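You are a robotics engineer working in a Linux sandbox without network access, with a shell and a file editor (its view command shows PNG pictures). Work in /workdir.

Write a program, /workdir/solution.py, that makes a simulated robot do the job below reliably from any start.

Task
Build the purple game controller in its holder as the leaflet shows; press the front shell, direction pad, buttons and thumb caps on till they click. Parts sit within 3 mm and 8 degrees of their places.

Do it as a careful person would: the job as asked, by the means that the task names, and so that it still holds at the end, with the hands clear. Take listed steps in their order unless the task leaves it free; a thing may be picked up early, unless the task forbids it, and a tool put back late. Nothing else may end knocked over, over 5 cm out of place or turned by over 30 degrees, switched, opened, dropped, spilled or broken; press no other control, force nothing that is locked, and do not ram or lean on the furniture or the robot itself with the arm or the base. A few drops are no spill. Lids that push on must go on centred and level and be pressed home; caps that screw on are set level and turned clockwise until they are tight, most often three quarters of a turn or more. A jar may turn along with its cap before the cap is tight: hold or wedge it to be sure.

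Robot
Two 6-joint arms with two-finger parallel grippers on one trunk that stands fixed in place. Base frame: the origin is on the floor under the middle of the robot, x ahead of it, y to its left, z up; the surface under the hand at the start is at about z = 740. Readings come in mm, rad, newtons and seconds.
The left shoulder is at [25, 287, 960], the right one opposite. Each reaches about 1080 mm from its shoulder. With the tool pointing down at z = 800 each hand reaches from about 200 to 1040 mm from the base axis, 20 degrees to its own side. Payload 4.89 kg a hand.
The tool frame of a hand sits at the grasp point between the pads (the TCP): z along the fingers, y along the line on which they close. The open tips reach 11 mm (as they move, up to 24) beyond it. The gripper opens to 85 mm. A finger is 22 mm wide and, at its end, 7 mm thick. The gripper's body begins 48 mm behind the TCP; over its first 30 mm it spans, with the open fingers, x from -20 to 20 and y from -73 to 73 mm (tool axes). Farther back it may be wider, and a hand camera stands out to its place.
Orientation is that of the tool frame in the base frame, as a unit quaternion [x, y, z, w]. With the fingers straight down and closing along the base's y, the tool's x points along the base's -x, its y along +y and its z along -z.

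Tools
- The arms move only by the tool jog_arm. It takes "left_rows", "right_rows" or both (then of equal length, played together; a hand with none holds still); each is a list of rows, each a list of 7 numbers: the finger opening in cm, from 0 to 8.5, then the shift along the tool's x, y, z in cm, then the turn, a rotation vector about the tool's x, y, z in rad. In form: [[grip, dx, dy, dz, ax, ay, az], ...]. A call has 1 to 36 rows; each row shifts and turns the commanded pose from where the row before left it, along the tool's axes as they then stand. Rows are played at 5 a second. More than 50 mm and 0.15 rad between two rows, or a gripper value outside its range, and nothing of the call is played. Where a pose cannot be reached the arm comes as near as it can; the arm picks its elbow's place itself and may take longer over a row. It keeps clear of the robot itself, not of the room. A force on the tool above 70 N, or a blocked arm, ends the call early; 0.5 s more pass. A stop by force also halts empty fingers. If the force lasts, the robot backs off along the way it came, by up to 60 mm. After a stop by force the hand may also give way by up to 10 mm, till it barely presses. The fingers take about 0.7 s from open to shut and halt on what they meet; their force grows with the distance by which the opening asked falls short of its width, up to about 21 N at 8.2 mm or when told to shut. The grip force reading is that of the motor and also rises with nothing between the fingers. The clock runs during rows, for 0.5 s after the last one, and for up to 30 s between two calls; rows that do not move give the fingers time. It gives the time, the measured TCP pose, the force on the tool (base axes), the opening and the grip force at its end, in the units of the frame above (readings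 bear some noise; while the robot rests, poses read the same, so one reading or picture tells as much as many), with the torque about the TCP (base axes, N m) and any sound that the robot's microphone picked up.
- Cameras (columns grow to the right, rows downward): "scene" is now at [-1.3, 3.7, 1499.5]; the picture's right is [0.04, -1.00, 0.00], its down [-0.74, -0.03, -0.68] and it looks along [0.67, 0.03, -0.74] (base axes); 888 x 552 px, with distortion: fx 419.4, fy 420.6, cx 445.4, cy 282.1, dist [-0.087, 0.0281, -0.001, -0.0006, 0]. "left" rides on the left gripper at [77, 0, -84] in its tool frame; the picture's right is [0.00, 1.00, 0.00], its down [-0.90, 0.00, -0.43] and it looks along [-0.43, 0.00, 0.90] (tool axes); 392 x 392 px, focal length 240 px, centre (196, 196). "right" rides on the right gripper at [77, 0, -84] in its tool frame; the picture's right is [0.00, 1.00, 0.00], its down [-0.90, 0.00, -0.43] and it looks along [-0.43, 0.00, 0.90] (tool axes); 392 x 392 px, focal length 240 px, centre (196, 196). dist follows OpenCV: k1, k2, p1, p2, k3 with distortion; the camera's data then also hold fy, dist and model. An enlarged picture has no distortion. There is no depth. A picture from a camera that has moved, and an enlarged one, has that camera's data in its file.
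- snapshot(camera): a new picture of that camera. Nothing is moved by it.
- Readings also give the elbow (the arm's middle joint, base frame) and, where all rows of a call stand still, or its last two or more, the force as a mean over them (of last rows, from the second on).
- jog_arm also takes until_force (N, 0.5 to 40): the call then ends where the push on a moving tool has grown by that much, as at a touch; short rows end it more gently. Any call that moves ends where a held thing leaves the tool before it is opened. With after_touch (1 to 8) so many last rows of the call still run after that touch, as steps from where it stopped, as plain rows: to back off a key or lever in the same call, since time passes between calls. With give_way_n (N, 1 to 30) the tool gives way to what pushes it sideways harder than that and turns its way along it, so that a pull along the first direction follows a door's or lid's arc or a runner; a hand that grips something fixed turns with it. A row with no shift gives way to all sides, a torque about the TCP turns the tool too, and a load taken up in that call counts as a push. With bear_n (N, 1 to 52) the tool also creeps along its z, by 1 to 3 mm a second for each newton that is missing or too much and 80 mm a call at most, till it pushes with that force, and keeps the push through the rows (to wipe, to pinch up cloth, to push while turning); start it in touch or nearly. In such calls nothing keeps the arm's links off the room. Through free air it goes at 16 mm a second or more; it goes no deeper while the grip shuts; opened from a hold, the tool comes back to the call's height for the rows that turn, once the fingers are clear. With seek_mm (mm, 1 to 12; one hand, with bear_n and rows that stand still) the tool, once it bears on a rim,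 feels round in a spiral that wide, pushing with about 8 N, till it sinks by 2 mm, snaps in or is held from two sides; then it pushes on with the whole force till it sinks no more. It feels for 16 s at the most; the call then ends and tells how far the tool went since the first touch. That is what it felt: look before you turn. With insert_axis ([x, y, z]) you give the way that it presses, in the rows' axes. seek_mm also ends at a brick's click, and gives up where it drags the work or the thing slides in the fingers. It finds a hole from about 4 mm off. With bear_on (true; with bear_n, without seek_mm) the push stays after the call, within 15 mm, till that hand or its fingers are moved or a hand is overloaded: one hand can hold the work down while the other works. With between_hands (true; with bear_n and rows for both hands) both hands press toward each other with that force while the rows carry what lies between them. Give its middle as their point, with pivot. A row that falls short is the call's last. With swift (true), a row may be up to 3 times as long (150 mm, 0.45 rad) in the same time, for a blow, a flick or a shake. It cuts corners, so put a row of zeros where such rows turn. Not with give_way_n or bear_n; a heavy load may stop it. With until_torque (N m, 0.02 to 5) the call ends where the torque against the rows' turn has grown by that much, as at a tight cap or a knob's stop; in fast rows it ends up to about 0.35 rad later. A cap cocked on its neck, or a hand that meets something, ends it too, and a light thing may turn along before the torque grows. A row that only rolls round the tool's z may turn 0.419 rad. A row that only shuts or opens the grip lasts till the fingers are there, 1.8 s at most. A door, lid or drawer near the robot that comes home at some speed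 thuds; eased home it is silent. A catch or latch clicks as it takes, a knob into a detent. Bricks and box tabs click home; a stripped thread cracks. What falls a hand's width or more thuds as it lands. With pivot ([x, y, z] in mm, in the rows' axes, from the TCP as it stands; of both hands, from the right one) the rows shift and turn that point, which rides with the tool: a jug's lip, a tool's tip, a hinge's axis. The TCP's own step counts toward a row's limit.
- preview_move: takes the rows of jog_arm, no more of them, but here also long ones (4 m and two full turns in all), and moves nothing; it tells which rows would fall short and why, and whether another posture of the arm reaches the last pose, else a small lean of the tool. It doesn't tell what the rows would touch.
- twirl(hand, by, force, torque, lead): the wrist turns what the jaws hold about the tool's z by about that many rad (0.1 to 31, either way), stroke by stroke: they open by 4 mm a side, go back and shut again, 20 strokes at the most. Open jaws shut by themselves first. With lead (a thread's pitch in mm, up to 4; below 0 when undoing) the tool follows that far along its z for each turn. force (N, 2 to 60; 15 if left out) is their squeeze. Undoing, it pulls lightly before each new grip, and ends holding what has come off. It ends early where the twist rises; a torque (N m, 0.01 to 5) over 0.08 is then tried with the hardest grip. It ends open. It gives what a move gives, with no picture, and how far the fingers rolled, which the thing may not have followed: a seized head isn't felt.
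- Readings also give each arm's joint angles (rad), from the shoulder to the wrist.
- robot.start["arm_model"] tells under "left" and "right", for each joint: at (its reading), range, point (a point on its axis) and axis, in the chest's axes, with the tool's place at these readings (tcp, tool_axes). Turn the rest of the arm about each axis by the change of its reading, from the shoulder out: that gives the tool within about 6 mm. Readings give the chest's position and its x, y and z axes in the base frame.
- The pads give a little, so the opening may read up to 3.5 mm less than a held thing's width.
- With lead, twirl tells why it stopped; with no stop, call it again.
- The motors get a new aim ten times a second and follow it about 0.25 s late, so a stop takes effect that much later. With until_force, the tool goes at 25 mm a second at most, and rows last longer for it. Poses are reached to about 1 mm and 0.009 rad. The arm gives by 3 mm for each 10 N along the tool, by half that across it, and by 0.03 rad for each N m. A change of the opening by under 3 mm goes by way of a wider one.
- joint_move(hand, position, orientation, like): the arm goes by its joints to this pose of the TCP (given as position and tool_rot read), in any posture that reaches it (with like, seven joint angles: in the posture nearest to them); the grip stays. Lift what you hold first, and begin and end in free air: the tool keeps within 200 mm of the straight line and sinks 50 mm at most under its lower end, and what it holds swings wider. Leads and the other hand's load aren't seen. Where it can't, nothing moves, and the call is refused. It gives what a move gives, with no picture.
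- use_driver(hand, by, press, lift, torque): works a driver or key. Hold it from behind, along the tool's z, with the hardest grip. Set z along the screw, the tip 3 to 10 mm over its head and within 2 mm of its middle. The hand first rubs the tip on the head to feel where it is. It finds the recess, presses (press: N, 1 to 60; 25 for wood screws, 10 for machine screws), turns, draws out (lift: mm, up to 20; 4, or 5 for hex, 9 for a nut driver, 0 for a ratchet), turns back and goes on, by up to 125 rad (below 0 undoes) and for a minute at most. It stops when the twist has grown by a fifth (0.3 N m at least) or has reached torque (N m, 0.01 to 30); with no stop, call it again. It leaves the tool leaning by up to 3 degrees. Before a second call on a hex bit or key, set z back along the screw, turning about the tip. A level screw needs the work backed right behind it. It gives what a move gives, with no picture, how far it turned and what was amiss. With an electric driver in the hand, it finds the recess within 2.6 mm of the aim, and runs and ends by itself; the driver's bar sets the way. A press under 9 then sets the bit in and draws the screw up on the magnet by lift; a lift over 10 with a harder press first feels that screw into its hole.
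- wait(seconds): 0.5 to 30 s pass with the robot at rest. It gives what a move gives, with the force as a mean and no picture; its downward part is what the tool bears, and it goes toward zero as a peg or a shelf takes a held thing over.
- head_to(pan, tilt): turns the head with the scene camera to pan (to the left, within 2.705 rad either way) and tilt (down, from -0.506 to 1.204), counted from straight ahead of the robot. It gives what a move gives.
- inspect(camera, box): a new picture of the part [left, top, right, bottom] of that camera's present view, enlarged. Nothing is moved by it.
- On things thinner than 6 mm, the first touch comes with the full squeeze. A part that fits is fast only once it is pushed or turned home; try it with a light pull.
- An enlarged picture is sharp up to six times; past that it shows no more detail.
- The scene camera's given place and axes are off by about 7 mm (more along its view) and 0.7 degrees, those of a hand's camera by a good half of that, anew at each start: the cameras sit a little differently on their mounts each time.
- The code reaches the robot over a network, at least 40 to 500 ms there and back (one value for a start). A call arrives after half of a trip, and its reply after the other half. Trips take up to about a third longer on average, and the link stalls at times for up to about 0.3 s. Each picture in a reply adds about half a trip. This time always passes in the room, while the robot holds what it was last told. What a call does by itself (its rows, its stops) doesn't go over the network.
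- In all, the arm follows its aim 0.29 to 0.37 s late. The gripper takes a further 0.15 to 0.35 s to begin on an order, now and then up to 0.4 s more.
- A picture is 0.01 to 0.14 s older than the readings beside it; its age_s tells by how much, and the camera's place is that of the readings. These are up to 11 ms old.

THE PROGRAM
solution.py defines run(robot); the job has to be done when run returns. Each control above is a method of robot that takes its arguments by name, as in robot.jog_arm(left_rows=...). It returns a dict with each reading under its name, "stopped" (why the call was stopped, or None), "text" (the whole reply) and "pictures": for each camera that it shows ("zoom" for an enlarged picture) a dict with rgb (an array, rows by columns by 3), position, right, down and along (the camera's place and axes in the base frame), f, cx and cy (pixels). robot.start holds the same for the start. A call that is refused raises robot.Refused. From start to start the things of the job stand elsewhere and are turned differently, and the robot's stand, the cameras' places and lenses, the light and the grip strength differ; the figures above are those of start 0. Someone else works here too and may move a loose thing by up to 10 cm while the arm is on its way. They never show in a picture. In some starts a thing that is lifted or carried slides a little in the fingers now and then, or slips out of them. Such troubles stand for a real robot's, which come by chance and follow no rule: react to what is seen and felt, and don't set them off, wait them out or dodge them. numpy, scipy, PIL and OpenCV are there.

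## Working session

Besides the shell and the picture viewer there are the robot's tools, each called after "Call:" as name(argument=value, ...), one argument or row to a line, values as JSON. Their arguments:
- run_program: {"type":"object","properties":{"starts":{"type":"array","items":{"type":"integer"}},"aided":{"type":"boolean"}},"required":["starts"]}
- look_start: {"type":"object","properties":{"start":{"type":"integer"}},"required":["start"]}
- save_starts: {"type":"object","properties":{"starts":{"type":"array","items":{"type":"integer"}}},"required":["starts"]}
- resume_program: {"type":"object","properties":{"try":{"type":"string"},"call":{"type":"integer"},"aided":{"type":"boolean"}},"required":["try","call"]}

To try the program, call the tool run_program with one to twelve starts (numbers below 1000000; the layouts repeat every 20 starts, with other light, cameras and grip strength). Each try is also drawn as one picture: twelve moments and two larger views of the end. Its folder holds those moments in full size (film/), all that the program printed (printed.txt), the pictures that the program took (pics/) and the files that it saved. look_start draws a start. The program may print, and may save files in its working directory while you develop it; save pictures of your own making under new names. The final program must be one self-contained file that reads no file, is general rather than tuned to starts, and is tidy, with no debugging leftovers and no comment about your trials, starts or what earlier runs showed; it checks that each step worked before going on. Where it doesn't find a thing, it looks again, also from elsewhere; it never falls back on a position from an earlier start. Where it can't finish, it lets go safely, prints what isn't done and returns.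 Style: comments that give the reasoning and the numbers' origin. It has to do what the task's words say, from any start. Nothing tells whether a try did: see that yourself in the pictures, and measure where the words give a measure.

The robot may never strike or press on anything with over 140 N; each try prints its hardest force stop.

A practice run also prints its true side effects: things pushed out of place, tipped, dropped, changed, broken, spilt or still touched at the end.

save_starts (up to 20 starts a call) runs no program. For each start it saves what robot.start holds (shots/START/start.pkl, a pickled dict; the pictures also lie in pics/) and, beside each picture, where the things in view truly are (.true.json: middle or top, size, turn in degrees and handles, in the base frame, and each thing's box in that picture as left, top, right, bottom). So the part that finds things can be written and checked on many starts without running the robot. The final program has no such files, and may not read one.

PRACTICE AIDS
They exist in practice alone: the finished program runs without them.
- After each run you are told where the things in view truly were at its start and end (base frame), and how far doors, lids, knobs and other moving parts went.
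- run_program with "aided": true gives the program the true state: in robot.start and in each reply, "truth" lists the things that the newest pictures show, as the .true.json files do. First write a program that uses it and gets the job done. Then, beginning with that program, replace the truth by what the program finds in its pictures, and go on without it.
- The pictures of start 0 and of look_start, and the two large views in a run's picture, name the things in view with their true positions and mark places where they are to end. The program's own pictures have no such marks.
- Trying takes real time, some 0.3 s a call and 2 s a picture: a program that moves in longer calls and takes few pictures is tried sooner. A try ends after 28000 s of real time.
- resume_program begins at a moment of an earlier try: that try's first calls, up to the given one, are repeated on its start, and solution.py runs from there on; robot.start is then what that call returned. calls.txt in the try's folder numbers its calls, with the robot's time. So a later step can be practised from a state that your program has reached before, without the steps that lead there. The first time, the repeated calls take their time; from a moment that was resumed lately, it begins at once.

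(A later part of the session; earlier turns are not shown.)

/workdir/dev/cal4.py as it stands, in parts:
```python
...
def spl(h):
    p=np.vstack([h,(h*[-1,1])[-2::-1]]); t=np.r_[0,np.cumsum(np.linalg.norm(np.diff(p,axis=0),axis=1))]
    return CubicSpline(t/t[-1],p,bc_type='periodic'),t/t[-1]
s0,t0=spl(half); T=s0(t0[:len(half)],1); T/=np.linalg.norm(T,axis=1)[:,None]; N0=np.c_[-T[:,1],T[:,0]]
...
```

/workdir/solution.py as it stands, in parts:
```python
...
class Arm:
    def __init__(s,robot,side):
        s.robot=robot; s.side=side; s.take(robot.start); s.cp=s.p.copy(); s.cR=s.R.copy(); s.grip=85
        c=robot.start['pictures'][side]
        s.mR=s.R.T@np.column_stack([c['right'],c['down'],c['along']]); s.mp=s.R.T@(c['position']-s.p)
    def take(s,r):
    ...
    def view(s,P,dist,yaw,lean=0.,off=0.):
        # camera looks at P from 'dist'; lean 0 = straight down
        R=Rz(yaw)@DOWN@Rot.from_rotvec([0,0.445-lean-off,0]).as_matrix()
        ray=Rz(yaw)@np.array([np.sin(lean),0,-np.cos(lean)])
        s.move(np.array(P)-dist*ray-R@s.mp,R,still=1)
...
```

View /workdir/tmp/a.png

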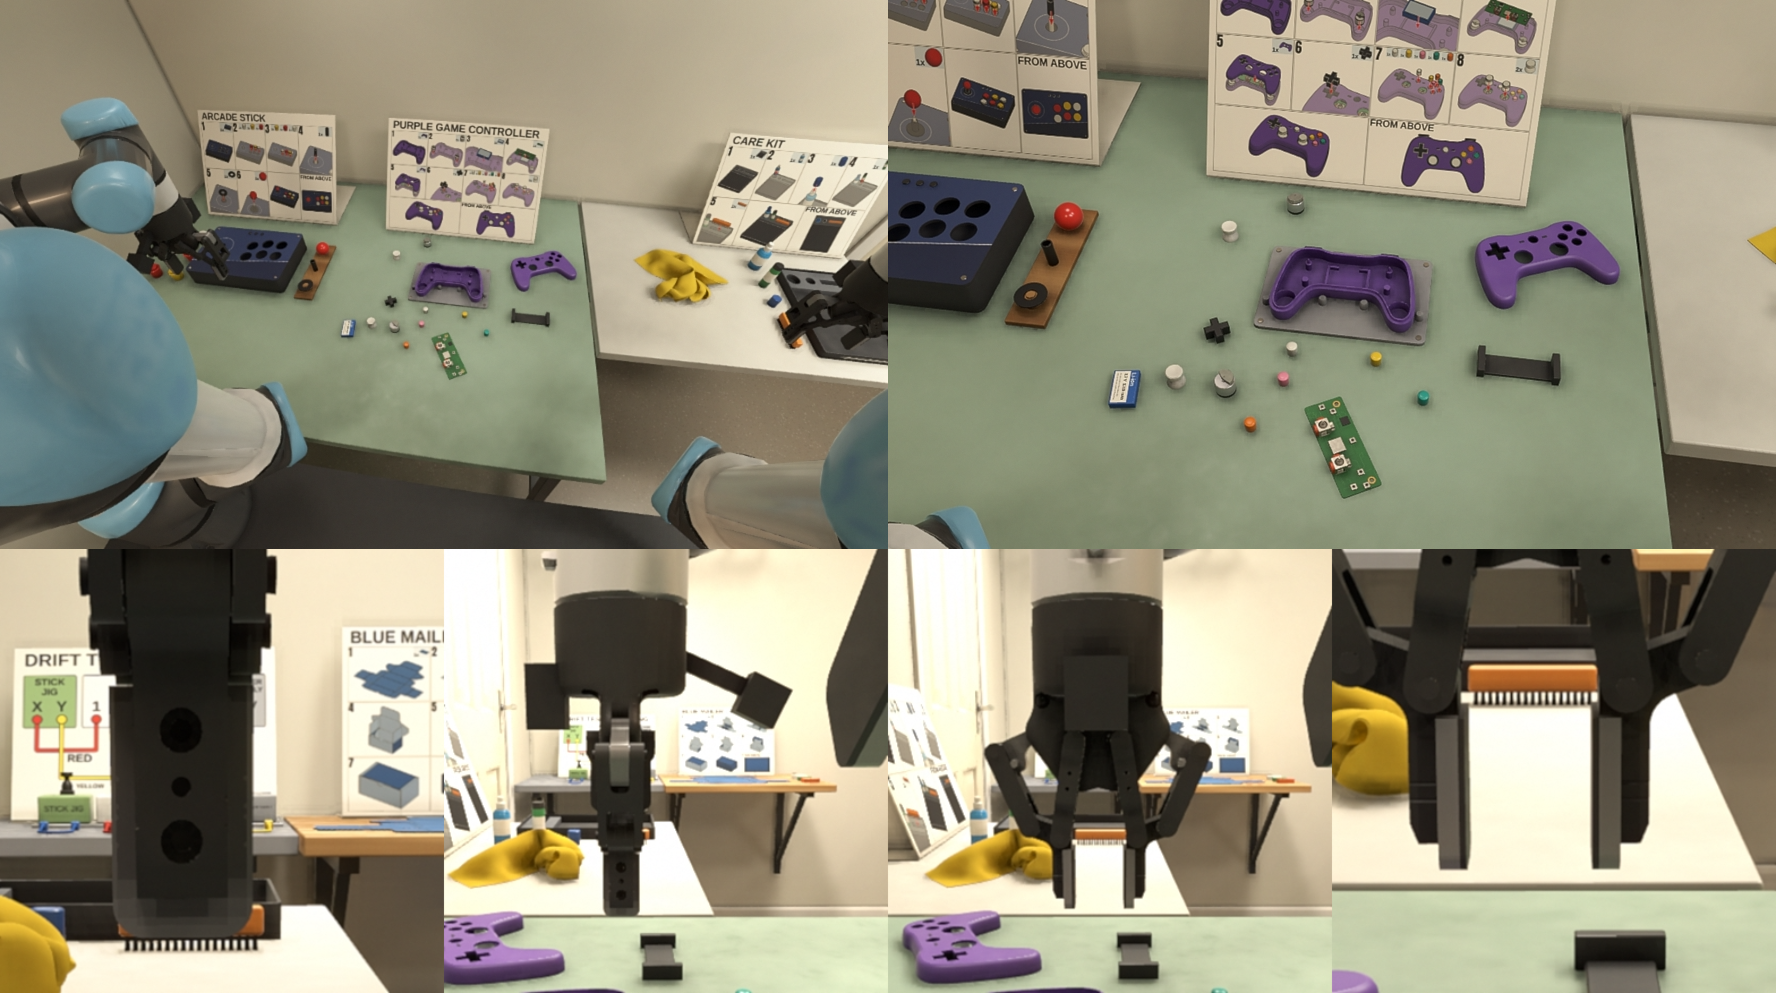

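```bash
cd /workdir
mkdir -p src; cat > src/a_base.py <<'E'
"""Builds the purple game controller in its holder, in the order of the leaflet.

The head camera finds the parts. Each hand camera is calibrated on the holder and then measures a
part on the table, in the fingers and in its place, by laying the edges of a model over the picture.
Every approach is guarded by force, and every step is checked before the next one begins.

Lengths are in mm, angles in rad, forces in N. A pose is a 4 x 4 matrix in the base frame. A part's
own frame has its origin under its middle, x to the right and y to the top of the leaflet's view
"from above", and z up. The sizes of the parts were measured in calibrated hand camera pictures.
"""
import itertools
from dataclasses import dataclass, field

import cv2
import numpy as np
from scipy import ndimage
from scipy.interpolate import CubicSpline
from scipy.spatial.transform import Rotation

TABLE = 740.0
UP = np.array([0.0, 0.0, 1.0])
DEG = np.pi / 180


# ---------------------------------------------------------------------------------------- geometry

def shift(x=0.0, y=0.0, z=0.0):
    pose = np.eye(4)
    pose[:3, 3] = x, y, z
    return pose


def turn(x=0.0, y=0.0, z=0.0):
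    pose = np.eye(4)
    pose[:3, :3] = Rotation.from_rotvec([x, y, z]).as_matrix()
    return pose


def frame(position, axes):
    pose = shift(*position)
    pose[:3, :3] = axes[:3, :3]
    return pose


def inverse(pose):
    return frame(-pose[:3, 3] @ pose[:3, :3], pose.T)


def apply(pose, points):
    return np.asarray(points, float) @ pose[:3, :3].T + pose[:3, 3]


def rotvec(pose):
    return Rotation.from_matrix(pose[:3, :3]).as_rotvec()


def heading(pose):
    """The turn about the vertical that is left of a pose once its tilt is taken out."""
    return np.arctan2(pose[1, 0] - pose[0, 1], pose[0, 0] + pose[1, 1])


def tilt(pose):
    return np.arccos(np.clip(pose[2, 2], -1, 1))


def wrap(angle, period=2 * np.pi):
    return (angle + period / 2) % period - period / 2


def length(vectors):
    return np.linalg.norm(vectors, axis=-1)


def unit(vectors):
    return vectors / np.maximum(length(vectors), 1e-9)[..., None]


def apart(a, b):
    """The level distance of two poses."""
    return length(a[:2, 3] - b[:2, 3])


E
cat > src/b_shapes.py <<'E'
# ------------------------------------------------------------------------------ models of the parts

# An edge sample: its place, its direction, the side that is "out", the normals of the two faces
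# that meet there, whether it also shows inside the silhouette, and the mix of red, green and blue
# that grows outward across it (all zero where any change of colour will do).
EDGE = np.dtype([("at", float, 3), ("along", float, 3), ("out", float, 3), ("faces", float, (2, 3)),
                 ("crease", bool), ("mix", float, 3)])
ANY = (0, 0, 0)
DARK_INSIDE = (0.58, 0.58, 0.58)
PURPLE_INSIDE = (-0.6, 2.0, -1.4)
PALE_INSIDE = (-1.2, 0, 0)


def samples(at, along, out, face_a, face_b, crease, mix):
    edges = np.zeros(len(at), EDGE)
    edges["at"], edges["along"], edges["out"] = at, along, out
    edges["faces"][:, 0], edges["faces"][:, 1] = face_a, face_b
    edges["crease"], edges["mix"] = crease, mix
    return edges


def between(a, b, spacing):
    count = max(1, round(length(b - a) / spacing))
    return a + (b - a) * ((np.arange(count) + 0.5) / count)[:, None]


def circle(radius, x=0.0, y=0.0, sides=32):
    angles = np.arange(sides) * 2 * np.pi / sides
    return radius / np.cos(np.pi / sides) * np.c_[np.cos(angles), np.sin(angles)] + (x, y)


def rectangle(half_x, half_y, x=0.0, y=0.0):
    return np.array([(1, -1), (1, 1), (-1, 1), (-1, -1)]) * (half_x, half_y) + (x, y)


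def cross(arm, half_width, x=0.0, y=0.0):
    corners = np.array([arm - 1j * half_width, arm + 1j * half_width, half_width * (1 + 1j)])
    corners = np.concatenate([corners * 1j ** k for k in range(4)])
    return np.c_[corners.real + x, corners.imag + y]


def sides_of(outline):
    """Corners, side directions and outward normals of a counterclockwise outline."""
    corners = np.c_[outline, np.zeros(len(outline))]
    along = unit(np.roll(corners, -1, 0) - corners)
    return corners, along, np.cross(along, UP)


def body(outline, profile, creases=(), spacing=1.5, mix=ANY):
    """The edges of an outline that is swept along a profile of (inset, z) from bottom to top."""
    corners, along, out = sides_of(outline)
    before = np.roll(out, 1, 0)
    mitre = (out + before) / (1 + (out * before).sum(1))[:, None]
    rings = [corners - inset * mitre + z * UP for inset, z in profile]
    walls = [unit(out * rise + UP * inset) for inset, rise in np.diff(profile, axis=0)]
    faces = [0 * out - UP] + walls + [0 * out + UP]
    edges = []
    for (k, ring), i in itertools.product(enumerate(rings), range(len(corners))):
        below, above = faces[k][i], faces[k + 1][i]
        at = between(ring[i], ring[(i + 1) % len(ring)], spacing)
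        edges.append(samples(at, along[i], below + above, below, above, k in creases, mix))
        if k < len(walls) and length(rings[k + 1][i] - ring[i]) > spacing:
            end, beside = rings[k + 1][i], walls[k][i - 1]
            edges.append(samples(between(ring[i], end, spacing), unit(end - ring[i]),
                                 above + beside, above, beside, False, mix))
    return np.concatenate(edges)


def mark(outline, z, mix, spacing=1.5, wall=0):
    """The edges of a figure on a level face. With a wall below it that faces out (1) or into a
    hole (-1), only the stretch that hides this wall counts: there the contrast is certain."""
    corners, along, out = sides_of(outline)
    ends = np.roll(corners, -1, 0)
    return np.concatenate([samples(between(a, b, spacing) + z * UP, t, n, UP,
                                   wall * n if wall else UP, not wall, mix)
                           for a, b, t, n in zip(corners, ends, along, out)])


def shell_outline(inset=0.0):
    """The outline that both shells share: a spline through points of its right half."""
    half = np.array([(0, -10.9), (10, -10.9), (19.8, -11.0), (27.7, -11.5), (35.0, -13.7),
                     (41.0, -19.3), (46.4, -27.7), (51.7, -39.6), (58.6, -48.6), (67.3, -51.1),
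                     (75.2, -48.5), (80.9, -40.6), (82.7, -29.8), (82.0, -14.9), (79.8, 3.0),
                     (76.4, 20.8), (72.9, 33.6), (68.5, 42.7), (61.5, 48.7), (53.5, 51.6),
                     (45.5, 52.1), (37.5, 52.0), (30.4, 50.3), (23.6, 48.0), (17.8, 47.4),
                     (10, 47.1), (0, 47.1)])
    points = np.vstack([half, half[-2::-1] * (-1, 1)])
    run = np.r_[0, np.cumsum(length(np.diff(points, axis=0)))]
    spline, steps = CubicSpline(run / run[-1], points, bc_type="periodic"), np.arange(200) / 200
    return spline(steps) + inset * unit(spline(steps, 1))[:, ::-1] * (-1, 1)


@dataclass(eq=False)
class Shape:
    edges: np.ndarray
    outline: np.ndarray      # seen from above
    height: float
    period: float            # the turn after which it looks the same; 0 for a round part
    solids: tuple = ()       # what hides its own edges: (x, y, half x, half y or None, z0, z1)
    patches: tuple = ()      # what colours it shows: (colour, points)

    @property
    def radius(self):
        return length(self.outline).max()

    @property
    def middle(self):
        return UP * self.height / 2

    def contains(self, points):
        inside = np.zeros(points.shape[:-1], bool)
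        for x, y, half_x, half_y, low, high in self.solids:
            dx, dy, z = points[..., 0] - x, points[..., 1] - y, points[..., 2]
            within = (np.hypot(dx, dy) < half_x if half_y is None
                      else (abs(dx) < half_x) & (abs(dy) < half_y))
            inside |= within & (z > low) & (z < high)
        return inside


def patch(colour, outline, z):
    return colour, np.c_[outline, np.full(len(outline), z)]


# Holes in the front shell; the colours are those of the leaflet's view from above.
BUTTON_HOLES = {"white": (0, 30.1), "yellow": (36.5, 24.1), "pink": (49, 11.6),
                "teal": (61.5, 24.1), "orange": (49, 36.6)}
STICK_HOLES = ((-23, 6.6), (23, 6.6))
PAD_HOLE = (-49, 24.1)
MOTOR_RINGS = ((-65, -29), (65, -29))
LEDGE = 22.3     # the back shell's rim, on which the front shell comes to sit, over the table
LIP = 25.8       # the top of the raised lip inside that rim
SHELL = 15.8     # the height of the front shell


def holder_shape():
    """The back shell on the holder's plate; its frame lies on the table."""
    edges = [mark(shell_outline(), LEDGE, PURPLE_INSIDE, 3, wall=1),
             mark(rectangle(98.4, 64.2, 0, 2.8), 3.0, ANY, 8, wall=1)]
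    solids = [(0, 18, 76, 32, 5, LIP), (-65, -25, 17, 25, 5, LIP), (65, -25, 17, 25, 5, LIP)]
    patches = [patch("purple", shell_outline(2.5)[::5], LEDGE + 1),
               patch("plate", rectangle(25, 8, 0, -45), 4)]
    return Shape(np.concatenate(edges), rectangle(98.4, 64.2, 0, 2.8), LIP, 2 * np.pi, solids, patches)


def front_shape():
    holes = ([circle(6.3, *at, sides=24) for at in BUTTON_HOLES.values()]
             + [circle(11.4, *at, sides=40) for at in STICK_HOLES] + [cross(14.3, 4.83, *PAD_HOLE)])
    foot = mark(shell_outline(0.3)[::2], 0, PURPLE_INSIDE, 6, wall=-1)
    edges = [mark(hole, SHELL, DARK_INSIDE, wall=-1) for hole in holes] + [foot]
    patches = [patch("purple", shell_outline(6)[::5], SHELL)]
    return Shape(np.concatenate(edges), shell_outline(), SHELL, 2 * np.pi, patches=patches)


def board_shape():
    outline = rectangle(56, 21)
    edges = [body(outline, [(0, 0), (0, 1.7)], spacing=4),
             mark(rectangle(8, 6.95, 0, -4.95), 4.2, ANY, 2.5, wall=1),        # metal can
             mark(rectangle(5, 4.6, -25, 13.5), 2.7, ANY, 2.5, wall=1)]        # chip
    edges += [mark(circle(3.86, x, 13.05, 16), 2.0, PALE_INSIDE) for x in (-48, 48)]   # gold rings
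    edges += [mark(circle(1.44, x, y, 6), 4.25, DARK_INSIDE) for x, y in            # switches
              ((0, 12.05), (-40, 6.05), (-49, -2.9), (36.5, 6.05), (52, 6.05), (49, -6.45))]
    edges += [mark(rectangle(6.67, 6.6, x, -11.4), 12.7, ANY, 2.5) for x in (-23, 23)]   # sticks
    solids = [solid for x in (-23, 23) for solid in
              ((x, -11.4, 6.5, 6.5, 1.7, 12.5), (x - 1, -10, 9, 11.5, 1.9, 10))]
    green = np.array([(x, 18) for x in (-38, -14, -7, 7, 15, 25, 35)]
                     + [(x, -15) for x in (-50, -42, 0, 38, 50)] + [(15, 10), (25, 10), (-12, 8)])
    return Shape(np.concatenate(edges), outline, 20, 2 * np.pi, solids, [patch("green", green, 1.7)])


def battery_shape():
    outline = rectangle(22, 14)
    edges = [body(outline, [(0.4, 0), (0, 0.6), (0, 8.3), (0.5, 9)], spacing=2),
             mark(rectangle(20.7, 8.8, 0, -3.85), 9, PALE_INSIDE, 2)]
    patches = [patch("blue", np.array([(x, 9.5) for x in (2, 7, 12, 17)]), 9),
               patch("white", rectangle(19, 7, 0, -3.85), 9)]
    return Shape(np.concatenate(edges), outline, 9, 2 * np.pi, patches=patches)


def motor_shape():
    """A can with a black band at its foot and a half-moon weight on its +y side."""
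    angles = np.linspace(0, np.pi, 17)
    weight = np.vstack([9.8 * np.c_[np.cos(angles), np.sin(angles)], (0, -2.2)])
    edges = [body(circle(10.7), [(0.4, 0), (0, 0.6), (0, 3.8), (0, 17.6), (0.6, 18.2)], (2, 3)),
             body(weight, [(0, 20), (0, 24.6)], (0, 1), spacing=1.2)]
    solids = [(0, 0, 10.3, None, 0.3, 17.9), (0, 4, 8.5, 4, 20.3, 24.3), (0, 4, 5.5, None, 20.3, 24.3)]
    return Shape(np.concatenate(edges), circle(10.8), 24.6, 2 * np.pi, solids)


def pad_shape():
    outline = cross(13.8, 4.35)
    edges = body(outline, [(0.3, 0), (0, 0.6), (0, 13.2), (0.7, 14)])
    solids = [(0, 0, 13.4, 4, 0.3, 13.6), (0, 0, 4, 13.4, 0.3, 13.6)]
    return Shape(edges, outline, 14, np.pi / 2, solids, [patch("black", cross(10, 1.5), 14)])


def button_shape(colour):
    edges = body(circle(5.85), [(0.5, 0), (0, 0.6), (0, 12.6), (0.5, 13.5), (2.5, 14)])
    return Shape(edges, circle(5.85), 14, 0, patches=[patch(colour, circle(3, sides=8), 14)])


def cap_shape():
    skirt = body(circle(10), [(0.3, 0), (0, 0.8), (1, 3.2), (3, 5.8), (6, 8)])
    head = body(circle(9.3), [(1, 12.6), (0, 13.4), (0, 18.2), (0.8, 19)])
    solids = [(0, 0, 9.0, None, 13.3, 18.5), (0, 0, 9, None, 0.3, 2.5), (0, 0, 4, None, 2, 14)]
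    return Shape(np.concatenate([skirt, head]), circle(10), 19, 0, solids,
                 [patch("white", circle(6.5, sides=8), 19)])


HOLDER, FRONT, BOARD, BATTERY = holder_shape(), front_shape(), board_shape(), battery_shape()
MOTOR, PAD, CAP = motor_shape(), pad_shape(), cap_shape()
BUTTONS = {colour: button_shape(colour) for colour in BUTTON_HOLES}


E
cat > src/d_arm.py <<'E'
# --------------------------------------------------------------------------------------------- arms

DOWN = np.diag([-1.0, 1.0, -1.0, 1.0])      # fingers down, the hand camera on the robot's side
# The hand camera in the tool frame, as the pictures' data give it; calibration finds the rest.
MOUNT = frame((76.8, 0, -84.4), np.array([[0, -0.9026, -0.4305], [1, 0, 0], [0, -0.4305, 0.9026]]))


class Trouble(Exception):
    """A step did not work out; the message tells what was seen or felt."""


def upright(position, yaw):
    return shift(*position) @ turn(z=yaw) @ DOWN


class Arm:
    def __init__(self, robot, side):
        self.robot, self.side = robot, side
        self.sign = 1 if side == "left" else -1
        self.base = (np.array(robot.start["arm_model"][side]["point"][0])
                     + robot.start["chest position"])
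        self.offsets = []            # of the tool's place in the pictures' data from its reading
        self.camera_error = np.eye(4)
        self.opening = 85.0          # as last ordered
        self.reply = robot.start
        self.note_offset(robot.start["pictures"][side])

    def reading(self, name):
        return np.array(self.reply[f"{self.side}_{name}"], float)

    @property
    def width(self):
        return float(self.reading("width"))

    @property
    def pose(self):
        return frame(self.reading("position") + np.median(self.offsets, axis=0),
                     Rotation.from_quat(self.reading("tool_rot")).as_matrix())

    def note_offset(self, picture):
        """The position reading is off by a steady millimetre against the camera's data."""
        tool = camera_pose(picture) @ inverse(MOUNT)
        self.offsets.append(tool[:3, 3] - self.reading("position"))
        return tool

    def posture(self, pose):
        """The heading of the arm's plane, the span of its two long links and the wrist's roll.
        From arm_model: the wrist lies 242 behind the TCP, 134 beside that plane and 100 beyond
        the forearm's end."""
        wrist = pose[:3, 3] - 242 * pose[:3, 2] - self.base
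        plane = (np.arctan2(wrist[1], wrist[0])
                 + self.sign * np.arcsin(134 / max(length(wrist[:2]), 134)))
        across = np.array([-np.sin(plane), np.cos(plane), 0])
        ahead = unit(np.cross(pose[:3, 2], across))
        span = length(wrist + self.sign * 134 * across - 100 * ahead)
        return plane, span, np.arctan2(-ahead @ pose[:3, 1], -ahead @ pose[:3, 0])

    def reaches(self, *poses):
        """The long links measure 425 + 392 and the wrist rolls 2.97 either way; keep a margin."""
        return all(200 < span < 808 and abs(roll) < 2.85
                   for _, span, roll in map(self.posture, poses))

    def way(self, start, goal, step):
        """Poses along a straight line. The yaw goes round the side on which the wrist has no stop."""
        yaws, leans = [], []
        for pose in (start, goal):
            plane = self.posture(pose)[0]
            yaws.append(plane + wrap(heading(pose @ DOWN) - plane))
            leans.append(rotvec(turn(z=-yaws[-1]) @ pose @ DOWN))
        travel, yaw, lean = goal[:3, 3] - start[:3, 3], yaws[1] - yaws[0], leans[1] - leans[0]
        count = int(max(length(travel) / step, (abs(yaw) + length(lean)) / 0.145)) + 1
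        return [shift(*start[:3, 3] + t * travel) @ turn(z=yaws[0] + t * yaw)
                @ turn(*leans[0] + t * lean) @ DOWN for t in np.arange(1, count + 1) / count]

    def play(self, rows, **options):
        """Plays the rows (mm and rad) and tells why they were stopped, if they were."""
        rows = [[self.opening / 10, *(float(v) / 10 for v in row[:3]), *map(float, row[3:])]
                for row in rows]
        for first in range(0, len(rows), 36):
            self.reply = self.robot.jog_arm(**{f"{self.side}_rows": rows[first:first + 36]}, **options)
            if self.reply["stopped"]:
                break
        return self.reply["stopped"]

    def move(self, *goals, step=40.0, rest=0, **options):
        poses = [self.pose]
        for goal in goals:
            poses += self.way(poses[-1], goal, step)
        steps = [inverse(a) @ b for a, b in zip(poses, poses[1:])]
        rows = [np.r_[one[:3, 3], rotvec(one)] for one in steps] + [np.zeros(6)] * rest
        return self.play(rows, **options)

    def travel(self, *goals, step=40.0):
        """A move through free air; the resting row lets the lagging arm arrive."""
        stopped = self.move(*goals, step=step, rest=1)
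        if stopped:
            raise Trouble(f"the {self.side} arm was {stopped}")

    def grip(self, opening):
        self.opening = float(np.clip(opening, 0, 85))
        self.play([np.zeros(6)] * 3)

    def look(self, point, size):
        """An enlarged picture that spans `size` mm round a point."""
        x, y, z = apply(inverse(self.pose @ MOUNT @ self.camera_error), point)
        half = np.clip(120 * size / z, 33, 196)          # 33 px give the sharpest, sixfold picture
        u, v = np.clip(196 + 240 * np.array([x, y]) / z, half, 392 - half)
        box = [int(round(edge)) for edge in (u - half, v - half, u + half, v + half)]
        picture = self.robot.inspect(camera=self.side, box=box)["pictures"]["zoom"]
        return View(picture["rgb"], camera_pose(picture) @ self.camera_error, picture["f"],
                    (picture["cx"], picture["cy"]), self.note_offset(picture), self.width)


E
cat > src/c_vision.py <<'E'
# ----------------------------------------------------------------------------------------- pictures

def fingertip(opening):
    """How far the tips reach beyond the TCP; they swing on an arc (felt on the table)."""
    return float(np.interp(opening, (0, 12, 20, 28, 45, 60, 72, 85),
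                           (23.9, 24.2, 24.0, 23.5, 21.8, 19.0, 15.8, 11.0)))


def camera_pose(picture):
    axes = np.column_stack([picture["right"], picture["down"], picture["along"]])
    return frame(picture["position"], Rotation.from_matrix(axes).as_matrix())


@dataclass(eq=False)
class View:
    """A picture without distortion; for a hand camera also the tool's pose and opening."""
    rgb: np.ndarray
    camera: np.ndarray
    focal: float
    centre: tuple
    tool: np.ndarray = None
    opening: float = 0.0

    @property
    def eye(self):
        return self.camera[:3, 3]

    def project(self, points):
        local = apply(inverse(self.camera), points)
        return self.focal * local[..., :2] / local[..., 2:] + self.centre - 0.5

    def on_level(self, pixels, z):
        flat = (np.asarray(pixels, float) + 0.5 - self.centre) / self.focal
        rays = flat @ self.camera[:3, :2].T + self.camera[:3, 2]
        return self.eye + rays * ((z - self.eye[2]) / rays[..., 2:])

    def pixel_size(self, point):
        return (point - self.eye) @ self.camera[:3, 2] / self.focal

    def sample(self, points, image=None):
        """The picture's values at a grid (rows x columns x 3) of points."""
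        image = self.rgb.astype(np.float32) if image is None else image
        return cv2.remap(image, self.project(points).astype(np.float32), None, cv2.INTER_LINEAR,
                         borderMode=cv2.BORDER_REPLICATE)

    def shows(self, points):
        """Which points lie in the picture and not behind a finger."""
        pixels = self.project(points)
        shown = ((pixels > 3) & (pixels < np.array(self.rgb.shape[1::-1]) - 4)).all(-1)
        if self.tool is not None:
            eye, ends = apply(inverse(self.tool), self.eye), apply(inverse(self.tool), points)
            inner, tip = self.opening / 2 + 0.3, fingertip(self.opening)
            for side, (half, thick, end) in itertools.product(
                    (-1, 1), ((11.5, 7, tip - 4), (8.5, 7, tip + 0.5), (8, 14, tip - 5), (20, 35, tip - 36))):
                corners = np.array([(-half, side * inner, -60), (half, side * (inner + thick), end)])
                meets = (corners[:, None] - eye) / (ends - eye + 1e-9)
                shown &= meets.min(0).max(-1) > np.minimum(meets.max(0).min(-1), 1)
        return shown


def edges_in_sight(view, shape, pose):
    """The edge samples that the camera sees: their numbers, their places, their directions, and
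    the outward directions square to both the edge and the line of sight."""
    edges = shape.edges
    sight = unit(apply(inverse(pose), view.eye) - edges["at"])
    facing = (np.einsum("nij,nj->ni", edges["faces"], sight) > 0).sum(1)
    index = np.flatnonzero((facing == 1) | ((facing == 2) & edges["crease"]))
    ray = edges["at"][index, None] + sight[index, None] * np.geomspace(0.7, 40, 24)[:, None]
    index = index[~shape.contains(ray).any(1) & view.shows(apply(pose, edges["at"][index]))]
    edges, axes = edges[index], pose[:3, :3].T
    across = unit(np.cross(edges["along"], sight[index]))
    across *= np.where((across * edges["out"]).sum(1) < 0, -1, 1)[:, None]
    return index, apply(pose, edges["at"]), edges["along"] @ axes, across @ axes


def match_edges(view, shape, pose, reach):
    """Looks up to `reach` mm to both sides of each model edge for an edge in the picture. Gives the
    samples' places, their outward directions, the offsets found and a trust from 0 to 1."""
    index, at, along, across = edges_in_sight(view, shape, pose)
    if not len(index):
        return at, across, np.zeros(0), np.zeros(0)
    pixel = view.pixel_size(at.mean(0))
    reach = max(reach, 1.5 * pixel)
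    count = int(2 * reach / pixel) + 5
    offsets = np.arange(-count, count + 1) * pixel / 2
    line = at[:, None] + across[:, None] * offsets[:, None]
    image = view.rgb.astype(np.float32)
    colours = sum(view.sample(line + k * pixel * along[:, None], image) for k in (-1.5, 0, 1.5)) / 3
    slope = 2 * ndimage.gaussian_filter1d(colours, 1.6, axis=1, order=1)       # grey levels a pixel
    mix = shape.edges["mix"][index]
    strength = np.where(mix.any(1)[:, None], np.einsum("nsc,nc->ns", slope, mix), length(slope))
    left, mid, right = strength[:, :-2], strength[:, 1:-1], strength[:, 2:]
    nearness = np.maximum(1 - 0.5 * (offsets[1:-1] / reach) ** 2, 0) * (abs(offsets[1:-1]) <= reach)
    merit = np.sqrt(np.maximum(mid, 0)) * ((mid >= left) & (mid > right)) * nearness
    best = np.arange(len(at)), merit.argmax(1)
    left, mid, right = left[best], mid[best], right[best]
    found = offsets[1:-1][best[1]] + pixel / 4 * (left - right) / np.minimum(left - 2 * mid + right, -1e-6)
    # The grain gives slopes of up to 2 grey levels a pixel; 6 is a sure edge.
    trust = np.clip((mid - 2) / 4, 0, 1) * (merit[best] > 0)
    return at, across, np.where(trust > 0, found, 0), trust


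@dataclass(eq=False)
class Fit:
    pose: np.ndarray
    support: float       # the share of the model's edges in sight that the pictures bear out


# How far a pose may be from its guess: shifts along x, y, z and turns about them.
ON_TABLE = np.array([20, 20, 1e-3, 1e-5, 1e-5, 0.5])
FREE = np.array([20, 20, 20, 0.5, 0.5, 0.5])


def motion_terms(at, across, axes):
    """How far edges move along `across` when their body shifts along and turns about these axes."""
    return np.c_[across @ axes[:3, :3], np.cross(at - axes[:3, 3], across) @ axes[:3, :3]]


def fit(views, shape, guess, slack=ON_TABLE, axes=np.eye(4), reach=1.5):
    """Moves a model till its edges lie on those of the pictures (robust least squares)."""
    pivot = frame(apply(guess, shape.middle), axes)
    pixel = min(view.pixel_size(pivot[:3, 3]) for view in views)
    finest = max(0.4, 1.5 * pixel)
    pose, total = guess, np.zeros(6)
    for span in np.r_[np.geomspace(max(reach, finest), finest, 5), finest]:
        at, across, offset, trust = map(np.concatenate, zip(
            *(match_edges(view, shape, pose, span) for view in views)))
        if len(at) < 12:
            return Fit(guess, 0.0)
        terms, step = motion_terms(at, across, pivot), np.zeros(6)
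        stiffness = np.diag(1 / np.square(slack, dtype=float))
        if not shape.period:         # a round part's turn about its own axis cannot be seen
            spin = np.r_[0, 0, 0, pose[:3, 2] @ axes[:3, :3]]
            stiffness = stiffness + 1e4 * np.outer(spin, spin)
        for scale in (span, span / 2, span / 3, span / 4):
            weights = trust / (1 + ((offset - terms @ step) / scale) ** 2) / finest ** 2
            step = np.linalg.solve((terms.T * weights) @ terms + stiffness,
                                   (terms.T * weights) @ offset - stiffness @ total)
        total += step
        pose = pivot @ shift(*step[:3]) @ turn(*step[3:]) @ inverse(pivot) @ pose
        pivot = pivot @ shift(*step[:3])
    return Fit(pose, float(np.mean(trust * (abs(offset - terms @ step) < 0.7 * finest))))


def search(view, shape, guesses, radius, keep=3):
    """Slides the model's edges over the picture, up to `radius` mm round each of the guesses, and
    gives the poses at which most of them meet an edge of the same direction."""
    middle = apply(guesses[0], shape.middle)
    cell = max(shape.radius / 32, 0.45, view.pixel_size(middle))
    scale = view.pixel_size(middle) / cell
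    span = int(radius / cell) + 1
    half = span + int(1.5 * (shape.radius + shape.height / 2) / cell) + 3
    corner = view.project(middle) - half / scale
    smooth = cv2.GaussianBlur(view.rgb, (0, 0), 0.5 / scale) if scale < 0.9 else view.rgb
    small = cv2.warpAffine(smooth, np.c_[np.eye(2) / scale, corner], (2 * half + 1,) * 2,
                           flags=cv2.INTER_LINEAR | cv2.WARP_INVERSE_MAP,
                           borderMode=cv2.BORDER_REPLICATE).astype(np.float32)
    dx, dy = cv2.Sobel(small, -1, 1, 0) / 8, cv2.Sobel(small, -1, 0, 1) / 8
    whole = np.hypot(length(dx), length(dy)) + 1e-3
    maps = []
    for angle in np.arange(12) * np.pi / 12:
        slope = length(dx * np.cos(angle) + dy * np.sin(angle))
        maps.append((slope / whole) ** 6 * slope ** 2 / (slope ** 2 + 6 ** 2))
    found = []
    for guess in guesses:
        _, at, along, _ = edges_in_sight(view, shape, guess)
        if len(at) < 12:
            continue
        pixels = view.project(at)
        run = view.project(at + 0.1 * along) - pixels
        bins = np.round(np.arctan2(run[:, 0], -run[:, 1]) * 12 / np.pi).astype(int) % 12
        cells = np.clip(np.round((pixels - corner) * scale).astype(int), span, 2 * half - span)
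        score = sum(maps[k][v - span:v + span + 1, u - span:u + span + 1]
                    for k, (u, v) in zip(bins, cells)) / len(at)
        row, column = np.unravel_index(score.argmax(), score.shape)
        centre = at.mean(0)
        moved = view.on_level(view.project(centre) + (np.array([column, row]) - span) / scale, centre[2])
        found.append((score.max(), shift(*moved - centre) @ guess))
    return [pose for _, pose in sorted(found, key=lambda one: -one[0])[:keep]]


def turned(pose, shape, within=np.pi):
    """The pose turned about the vertical in steps that move the part's rim by about a search cell."""
    within = min(within, shape.period / 2)
    step = 4 * DEG if shape.radius > 20 else 10 * DEG
    return [shift(*pose[:3, 3]) @ turn(z=angle) @ frame((0, 0, 0), pose)
            for angle in np.arange(-int(within / step), int(within / step) + 1) * step]


def best_of(fits):
    return max(fits, key=lambda one: one.support, default=Fit(np.eye(4), 0.0))


def locate(view, shape, guesses, radius, slack=ON_TABLE):
    return best_of(fit([view], shape, pose, slack, reach=max(1.0, shape.radius / 20))
                   for pose in search(view, shape, guesses, radius))


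E
cat > dev/collect.py <<'E'
import pickle
NAMES={'rumble motor':MOTOR,'battery pack':BATTERY,'stick board':BOARD,'purple front shell':FRONT,'white thumb cap':CAP,'direction pad':PAD,**{c+' face button':s for c,s in BUTTONS.items()}}
def run(robot):
    L,R=Arm(robot,'left'),Arm(robot,'right'); out=[]
    def keep(v,tag,a=None,**k): out.append(dict(v.__dict__,tag=tag,side=a.side if a else None,**k))
    for a in (L,R): a.travel(upright((400,a.sign*520,1000),0))
    r=robot.snapshot(camera='scene'); out.append(dict(r['pictures']['scene'],tag='wide'))
    T=r['truth']; T=T['things'] if isinstance(T,dict) else T
    w=[t for t in T if t['name']=='dust washer'][0]['centre']; H=np.array([w[0]+66,w[1]-355,762.])
    robot.head_to(pan=float(np.arctan2(H[1],H[0])),tilt=float(np.arctan2(750,H[0]-50)))
    c=robot.snapshot(camera='scene')['pictures']['scene']; out.append(dict(c,tag='wide2'))
    v=View(c['rgb'],camera_pose(c),c['f'],(c['cx'],c['cy']))
    q=v.project(np.array([[H[0]+a,H[1]+b,740] for a in(-330,250) for b in(-380,380)])); lo,hi=q.min(0),q.max(0); m=(lo+hi)/2
    for x0,x1 in((lo[0],m[0]+4),(m[0]-4,hi[0])):
        for y0,y1 in((lo[1],m[1]+4),(m[1]-4,hi[1])):
            out.append(dict(robot.inspect(camera='scene',box=[int(x0),int(y0),int(x1),int(y1)])['pictures']['zoom'],tag='tile',box=[x0,y0,x1,y1]))
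    for a in (L,R):
        plane=a.posture(upright(H,0))[0]
        for k,(yaw,d,lean,off) in enumerate([(-110,225,0,0),(-30,340,0,.3),(0,215,.3,0),(40,150,0,0),(110,225,0,0)]):
            ori=upright((0,0,0),plane+a.sign*yaw*DEG)@turn(y=lean)
            g=shift(*H-apply(ori@MOUNT,np.array([0,-off*d,d])))@ori
            while not a.reaches(g): g=shift(*unit((a.base-H)*[1,1,0])*10)@g
            a.travel(g); keep(a.look(H,200),'cal',a)
            if k==0: keep(a.look(apply(a.pose,(11,0,0)),110),'fing',a)
        for t in T:
            s=NAMES.get(t['name'])
            if s is None or (t['centre'][1]>H[1])!=(a is L): continue
            P=np.array(t['centre']); big=s.radius>40
            a.opening=72 if big else 2*s.radius+8 if s is not BATTERY else 38
            yaw=np.random.uniform(-1.2,1.2)
            for y in ([yaw,yaw+1.2] if s is BOARD else [yaw]):
                g=upright((P[0],P[1],TABLE+(125 if big else 90)),y)@shift(x=25 if big else 0)
                if not a.reaches(g): print('far',t['name']); continue
                a.travel(g); keep(a.look(P,2*s.radius+36),t['name'],a,truth=t)
        keep(a.look(apply(a.pose,(11,0,10)),50),'fing',a)
        a.opening=85; a.travel(upright((400,a.sign*520,1000),0))
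    pickle.dump(dict(views=out,truth=T,H=H),open('views.pkl','wb'))
E
cat > build.sh <<'E'
#!/bin/sh
cd /workdir; cat src/*.py "$@" > solution.py; python3 -c "import solution"
E
chmod +x build.sh; time ./build.sh dev/collect.py; python3 - <<'E'
import sys; sys.path.insert(0,'/workdir')
from solution import *
class Rb: start=pickle.load(open('/workdir/shots/0/start.pkl','rb'))
for s in('left','right'):
    a=Arm(Rb,s); m=Rb.start['arm_model'][s]; print(a.posture(a.pose),m['at'], a.posture(upright((600,0,800),1)))
    e=m['at'][3]; print(np.sqrt(425**2+392**2+2*425*392*np.cos(e)))
E
```

```text
(np.float64(-0.2626295230490152), np.float64(562.7730633203935), np.float64(0.2626295230490152)) [0.25953, 0.10367, 0.0, 1.62665, 1.73049, 1.57062, 0.2597] (np.float64(-0.46395879775769167), np.float64(576.839988365846), np.float64(1.4639587977576916))
561.8613982743034
(np.float64(0.015937593035514563), np.float64(516.1023266883852), np.float64(-0.015937593035514563)) [0.01623, -0.03019, 0.0, 1.77413, 1.74393, 1.5708, 0.01623] (np.float64(0.4636921998394816), np.float64(576.7160583079287), np.float64(0.5363078001605183))
516.7244048447155
real	0m0.701s
user	0m0.645s
sys	0m0.092s
```

Call:
run_program(
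  starts=[107,113],
  aided=true,
)

```text
start 107: the program ran to its end; ended at 85 s after 63 calls; force stops 0; side effects: none; picture: runs/006_start107/film.png
truly, at the start (base frame, mm): rumble motor middle [519.0, 38.0, 752.0], turned 97.0 degrees; rumble motor middle [808.0, -56.0, 752.0], turned 18.0 degrees; battery pack middle [793.0, 45.0, 744.0], turned 129.0 degrees; stick board middle [475.0, -127.0, 759.0], turned 128.0 degrees; purple front shell middle [738.0, -321.0, 748.0], turned -68.0 degrees; white thumb cap middle [726.0, 82.0, 749.0], turned -88.0 degrees; white thumb cap middle [657.0, 33.0, 749.0], turned -107.0 degrees; direction pad middle [600.0, 49.0, 747.0], turned -85.0 degrees; orange face button middle [686.0, 107.0, 747.0], turned -102.0 degrees; teal face button middle [578.0, -73.0, 747.0], turned 175.0 degrees; pink face button middle [584.0, -134.0, 747.0], turned -94.0 degrees; yellow face button middle [501.0, -80.0, 747.0], turned 114.0 degrees; white face button middle [621.0, -8.0, 747.0], turned 98.0 degrees; board rest middle [536.0, -185.0, 747.0], turned -76.0 degrees; dust washer middle [631.0, 255.0, 761.0], turned -90.0 degrees; shaft cover middle [695.0, 255.0, 764.0], turned -90.0 degrees
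truly, at the end (base frame, mm): rumble motor middle [519.0, 38.0, 752.0], turned 97.0 degrees; rumble motor middle [808.0, -56.0, 752.0], turned 18.0 degrees; battery pack middle [793.0, 45.0, 744.0], turned 129.0 degrees; stick board middle [475.0, -127.0, 759.0], turned 128.0 degrees; purple front shell middle [738.0, -321.0, 748.0], turned -68.0 degrees; white thumb cap middle [726.0, 82.0, 749.0], turned -88.0 degrees; white thumb cap middle [657.0, 33.0, 749.0], turned -107.0 degrees; direction pad middle [600.0, 49.0, 747.0], turned -85.0 degrees; orange face button middle [686.0, 107.0, 747.0], turned -102.0 degrees; teal face button middle [578.0, -73.0, 747.0], turned 175.0 degrees; pink face button middle [584.0, -134.0, 747.0], turned -94.0 degrees; yellow face button middle [501.0, -80.0, 747.0], turned 114.0 degrees; white face button middle [621.0, -8.0, 747.0], turned 98.0 degrees; arcade stick case middle [695.0, 440.0, 783.0], turned -90.0 degrees; dust washer middle [631.0, 255.0, 761.0], turned -90.0 degrees; board rest middle [536.0, -185.0, 747.0], turned -76.0 degrees

start 113: the program ran to its end; ended at 86 s after 61 calls; force stops 0; side effects: none; picture: runs/006_start113/film.png
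truly, at the start (base frame, mm): rumble motor middle [605.0, 301.0, 752.0], turned 1.0 degrees; rumble motor middle [521.0, 106.0, 752.0], turned 131.0 degrees; stick board middle [525.0, -34.0, 759.0], turned 180.0 degrees; purple front shell middle [745.0, -124.0, 748.0], turned -170.0 degrees; white thumb cap middle [693.0, 188.0, 749.0], turned -111.0 degrees; white thumb cap middle [746.0, 276.0, 749.0], turned -62.0 degrees; direction pad middle [581.0, 197.0, 747.0], turned 107.0 degrees; orange face button middle [528.0, 236.0, 747.0], turned -108.0 degrees; teal face button middle [554.0, 61.0, 747.0], turned 14.0 degrees; pink face button middle [654.0, 172.0, 747.0], turned 123.0 degrees; yellow face button middle [632.0, -80.0, 747.0], turned -85.0 degrees; white face button middle [587.0, 74.0, 747.0], turned -65.0 degrees; board rest middle [619.0, -150.0, 747.0], turned -90.0 degrees; dust washer middle [631.0, 405.0, 761.0], turned -90.0 degrees; purple back shell middle [698.0, 50.0, 755.0], turned -90.0 degrees; shaft cover middle [695.0, 405.0, 764.0], turned -90.0 degrees
truly, at the end (base frame, mm): rumble motor middle [605.0, 301.0, 752.0], turned 1.0 degrees; rumble motor middle [521.0, 106.0, 752.0], turned 131.0 degrees; stick board middle [525.0, -34.0, 759.0], turned 180.0 degrees; purple front shell middle [745.0, -124.0, 748.0], turned -170.0 degrees; white thumb cap middle [693.0, 188.0, 749.0], turned -111.0 degrees; white thumb cap middle [746.0, 276.0, 749.0], turned -62.0 degrees; direction pad middle [581.0, 197.0, 747.0], turned 107.0 degrees; orange face button middle [528.0, 236.0, 747.0], turned -108.0 degrees; teal face button middle [554.0, 61.0, 747.0], turned 14.0 degrees; pink face button middle [654.0, 172.0, 747.0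], turned 123.0 degrees; yellow face button middle [632.0, -80.0, 747.0], turned -85.0 degrees; white face button middle [587.0, 74.0, 747.0], turned -65.0 degrees; dust washer middle [631.0, 405.0, 761.0], turned -90.0 degrees; arcade stick case middle [695.0, 590.0, 783.0], turned -90.0 degrees; shaft cover middle [695.0, 405.0, 764.0], turned -90.0 degrees; peg stand middle [695.0, 405.0, 751.0], turned -90.0 degrees
```

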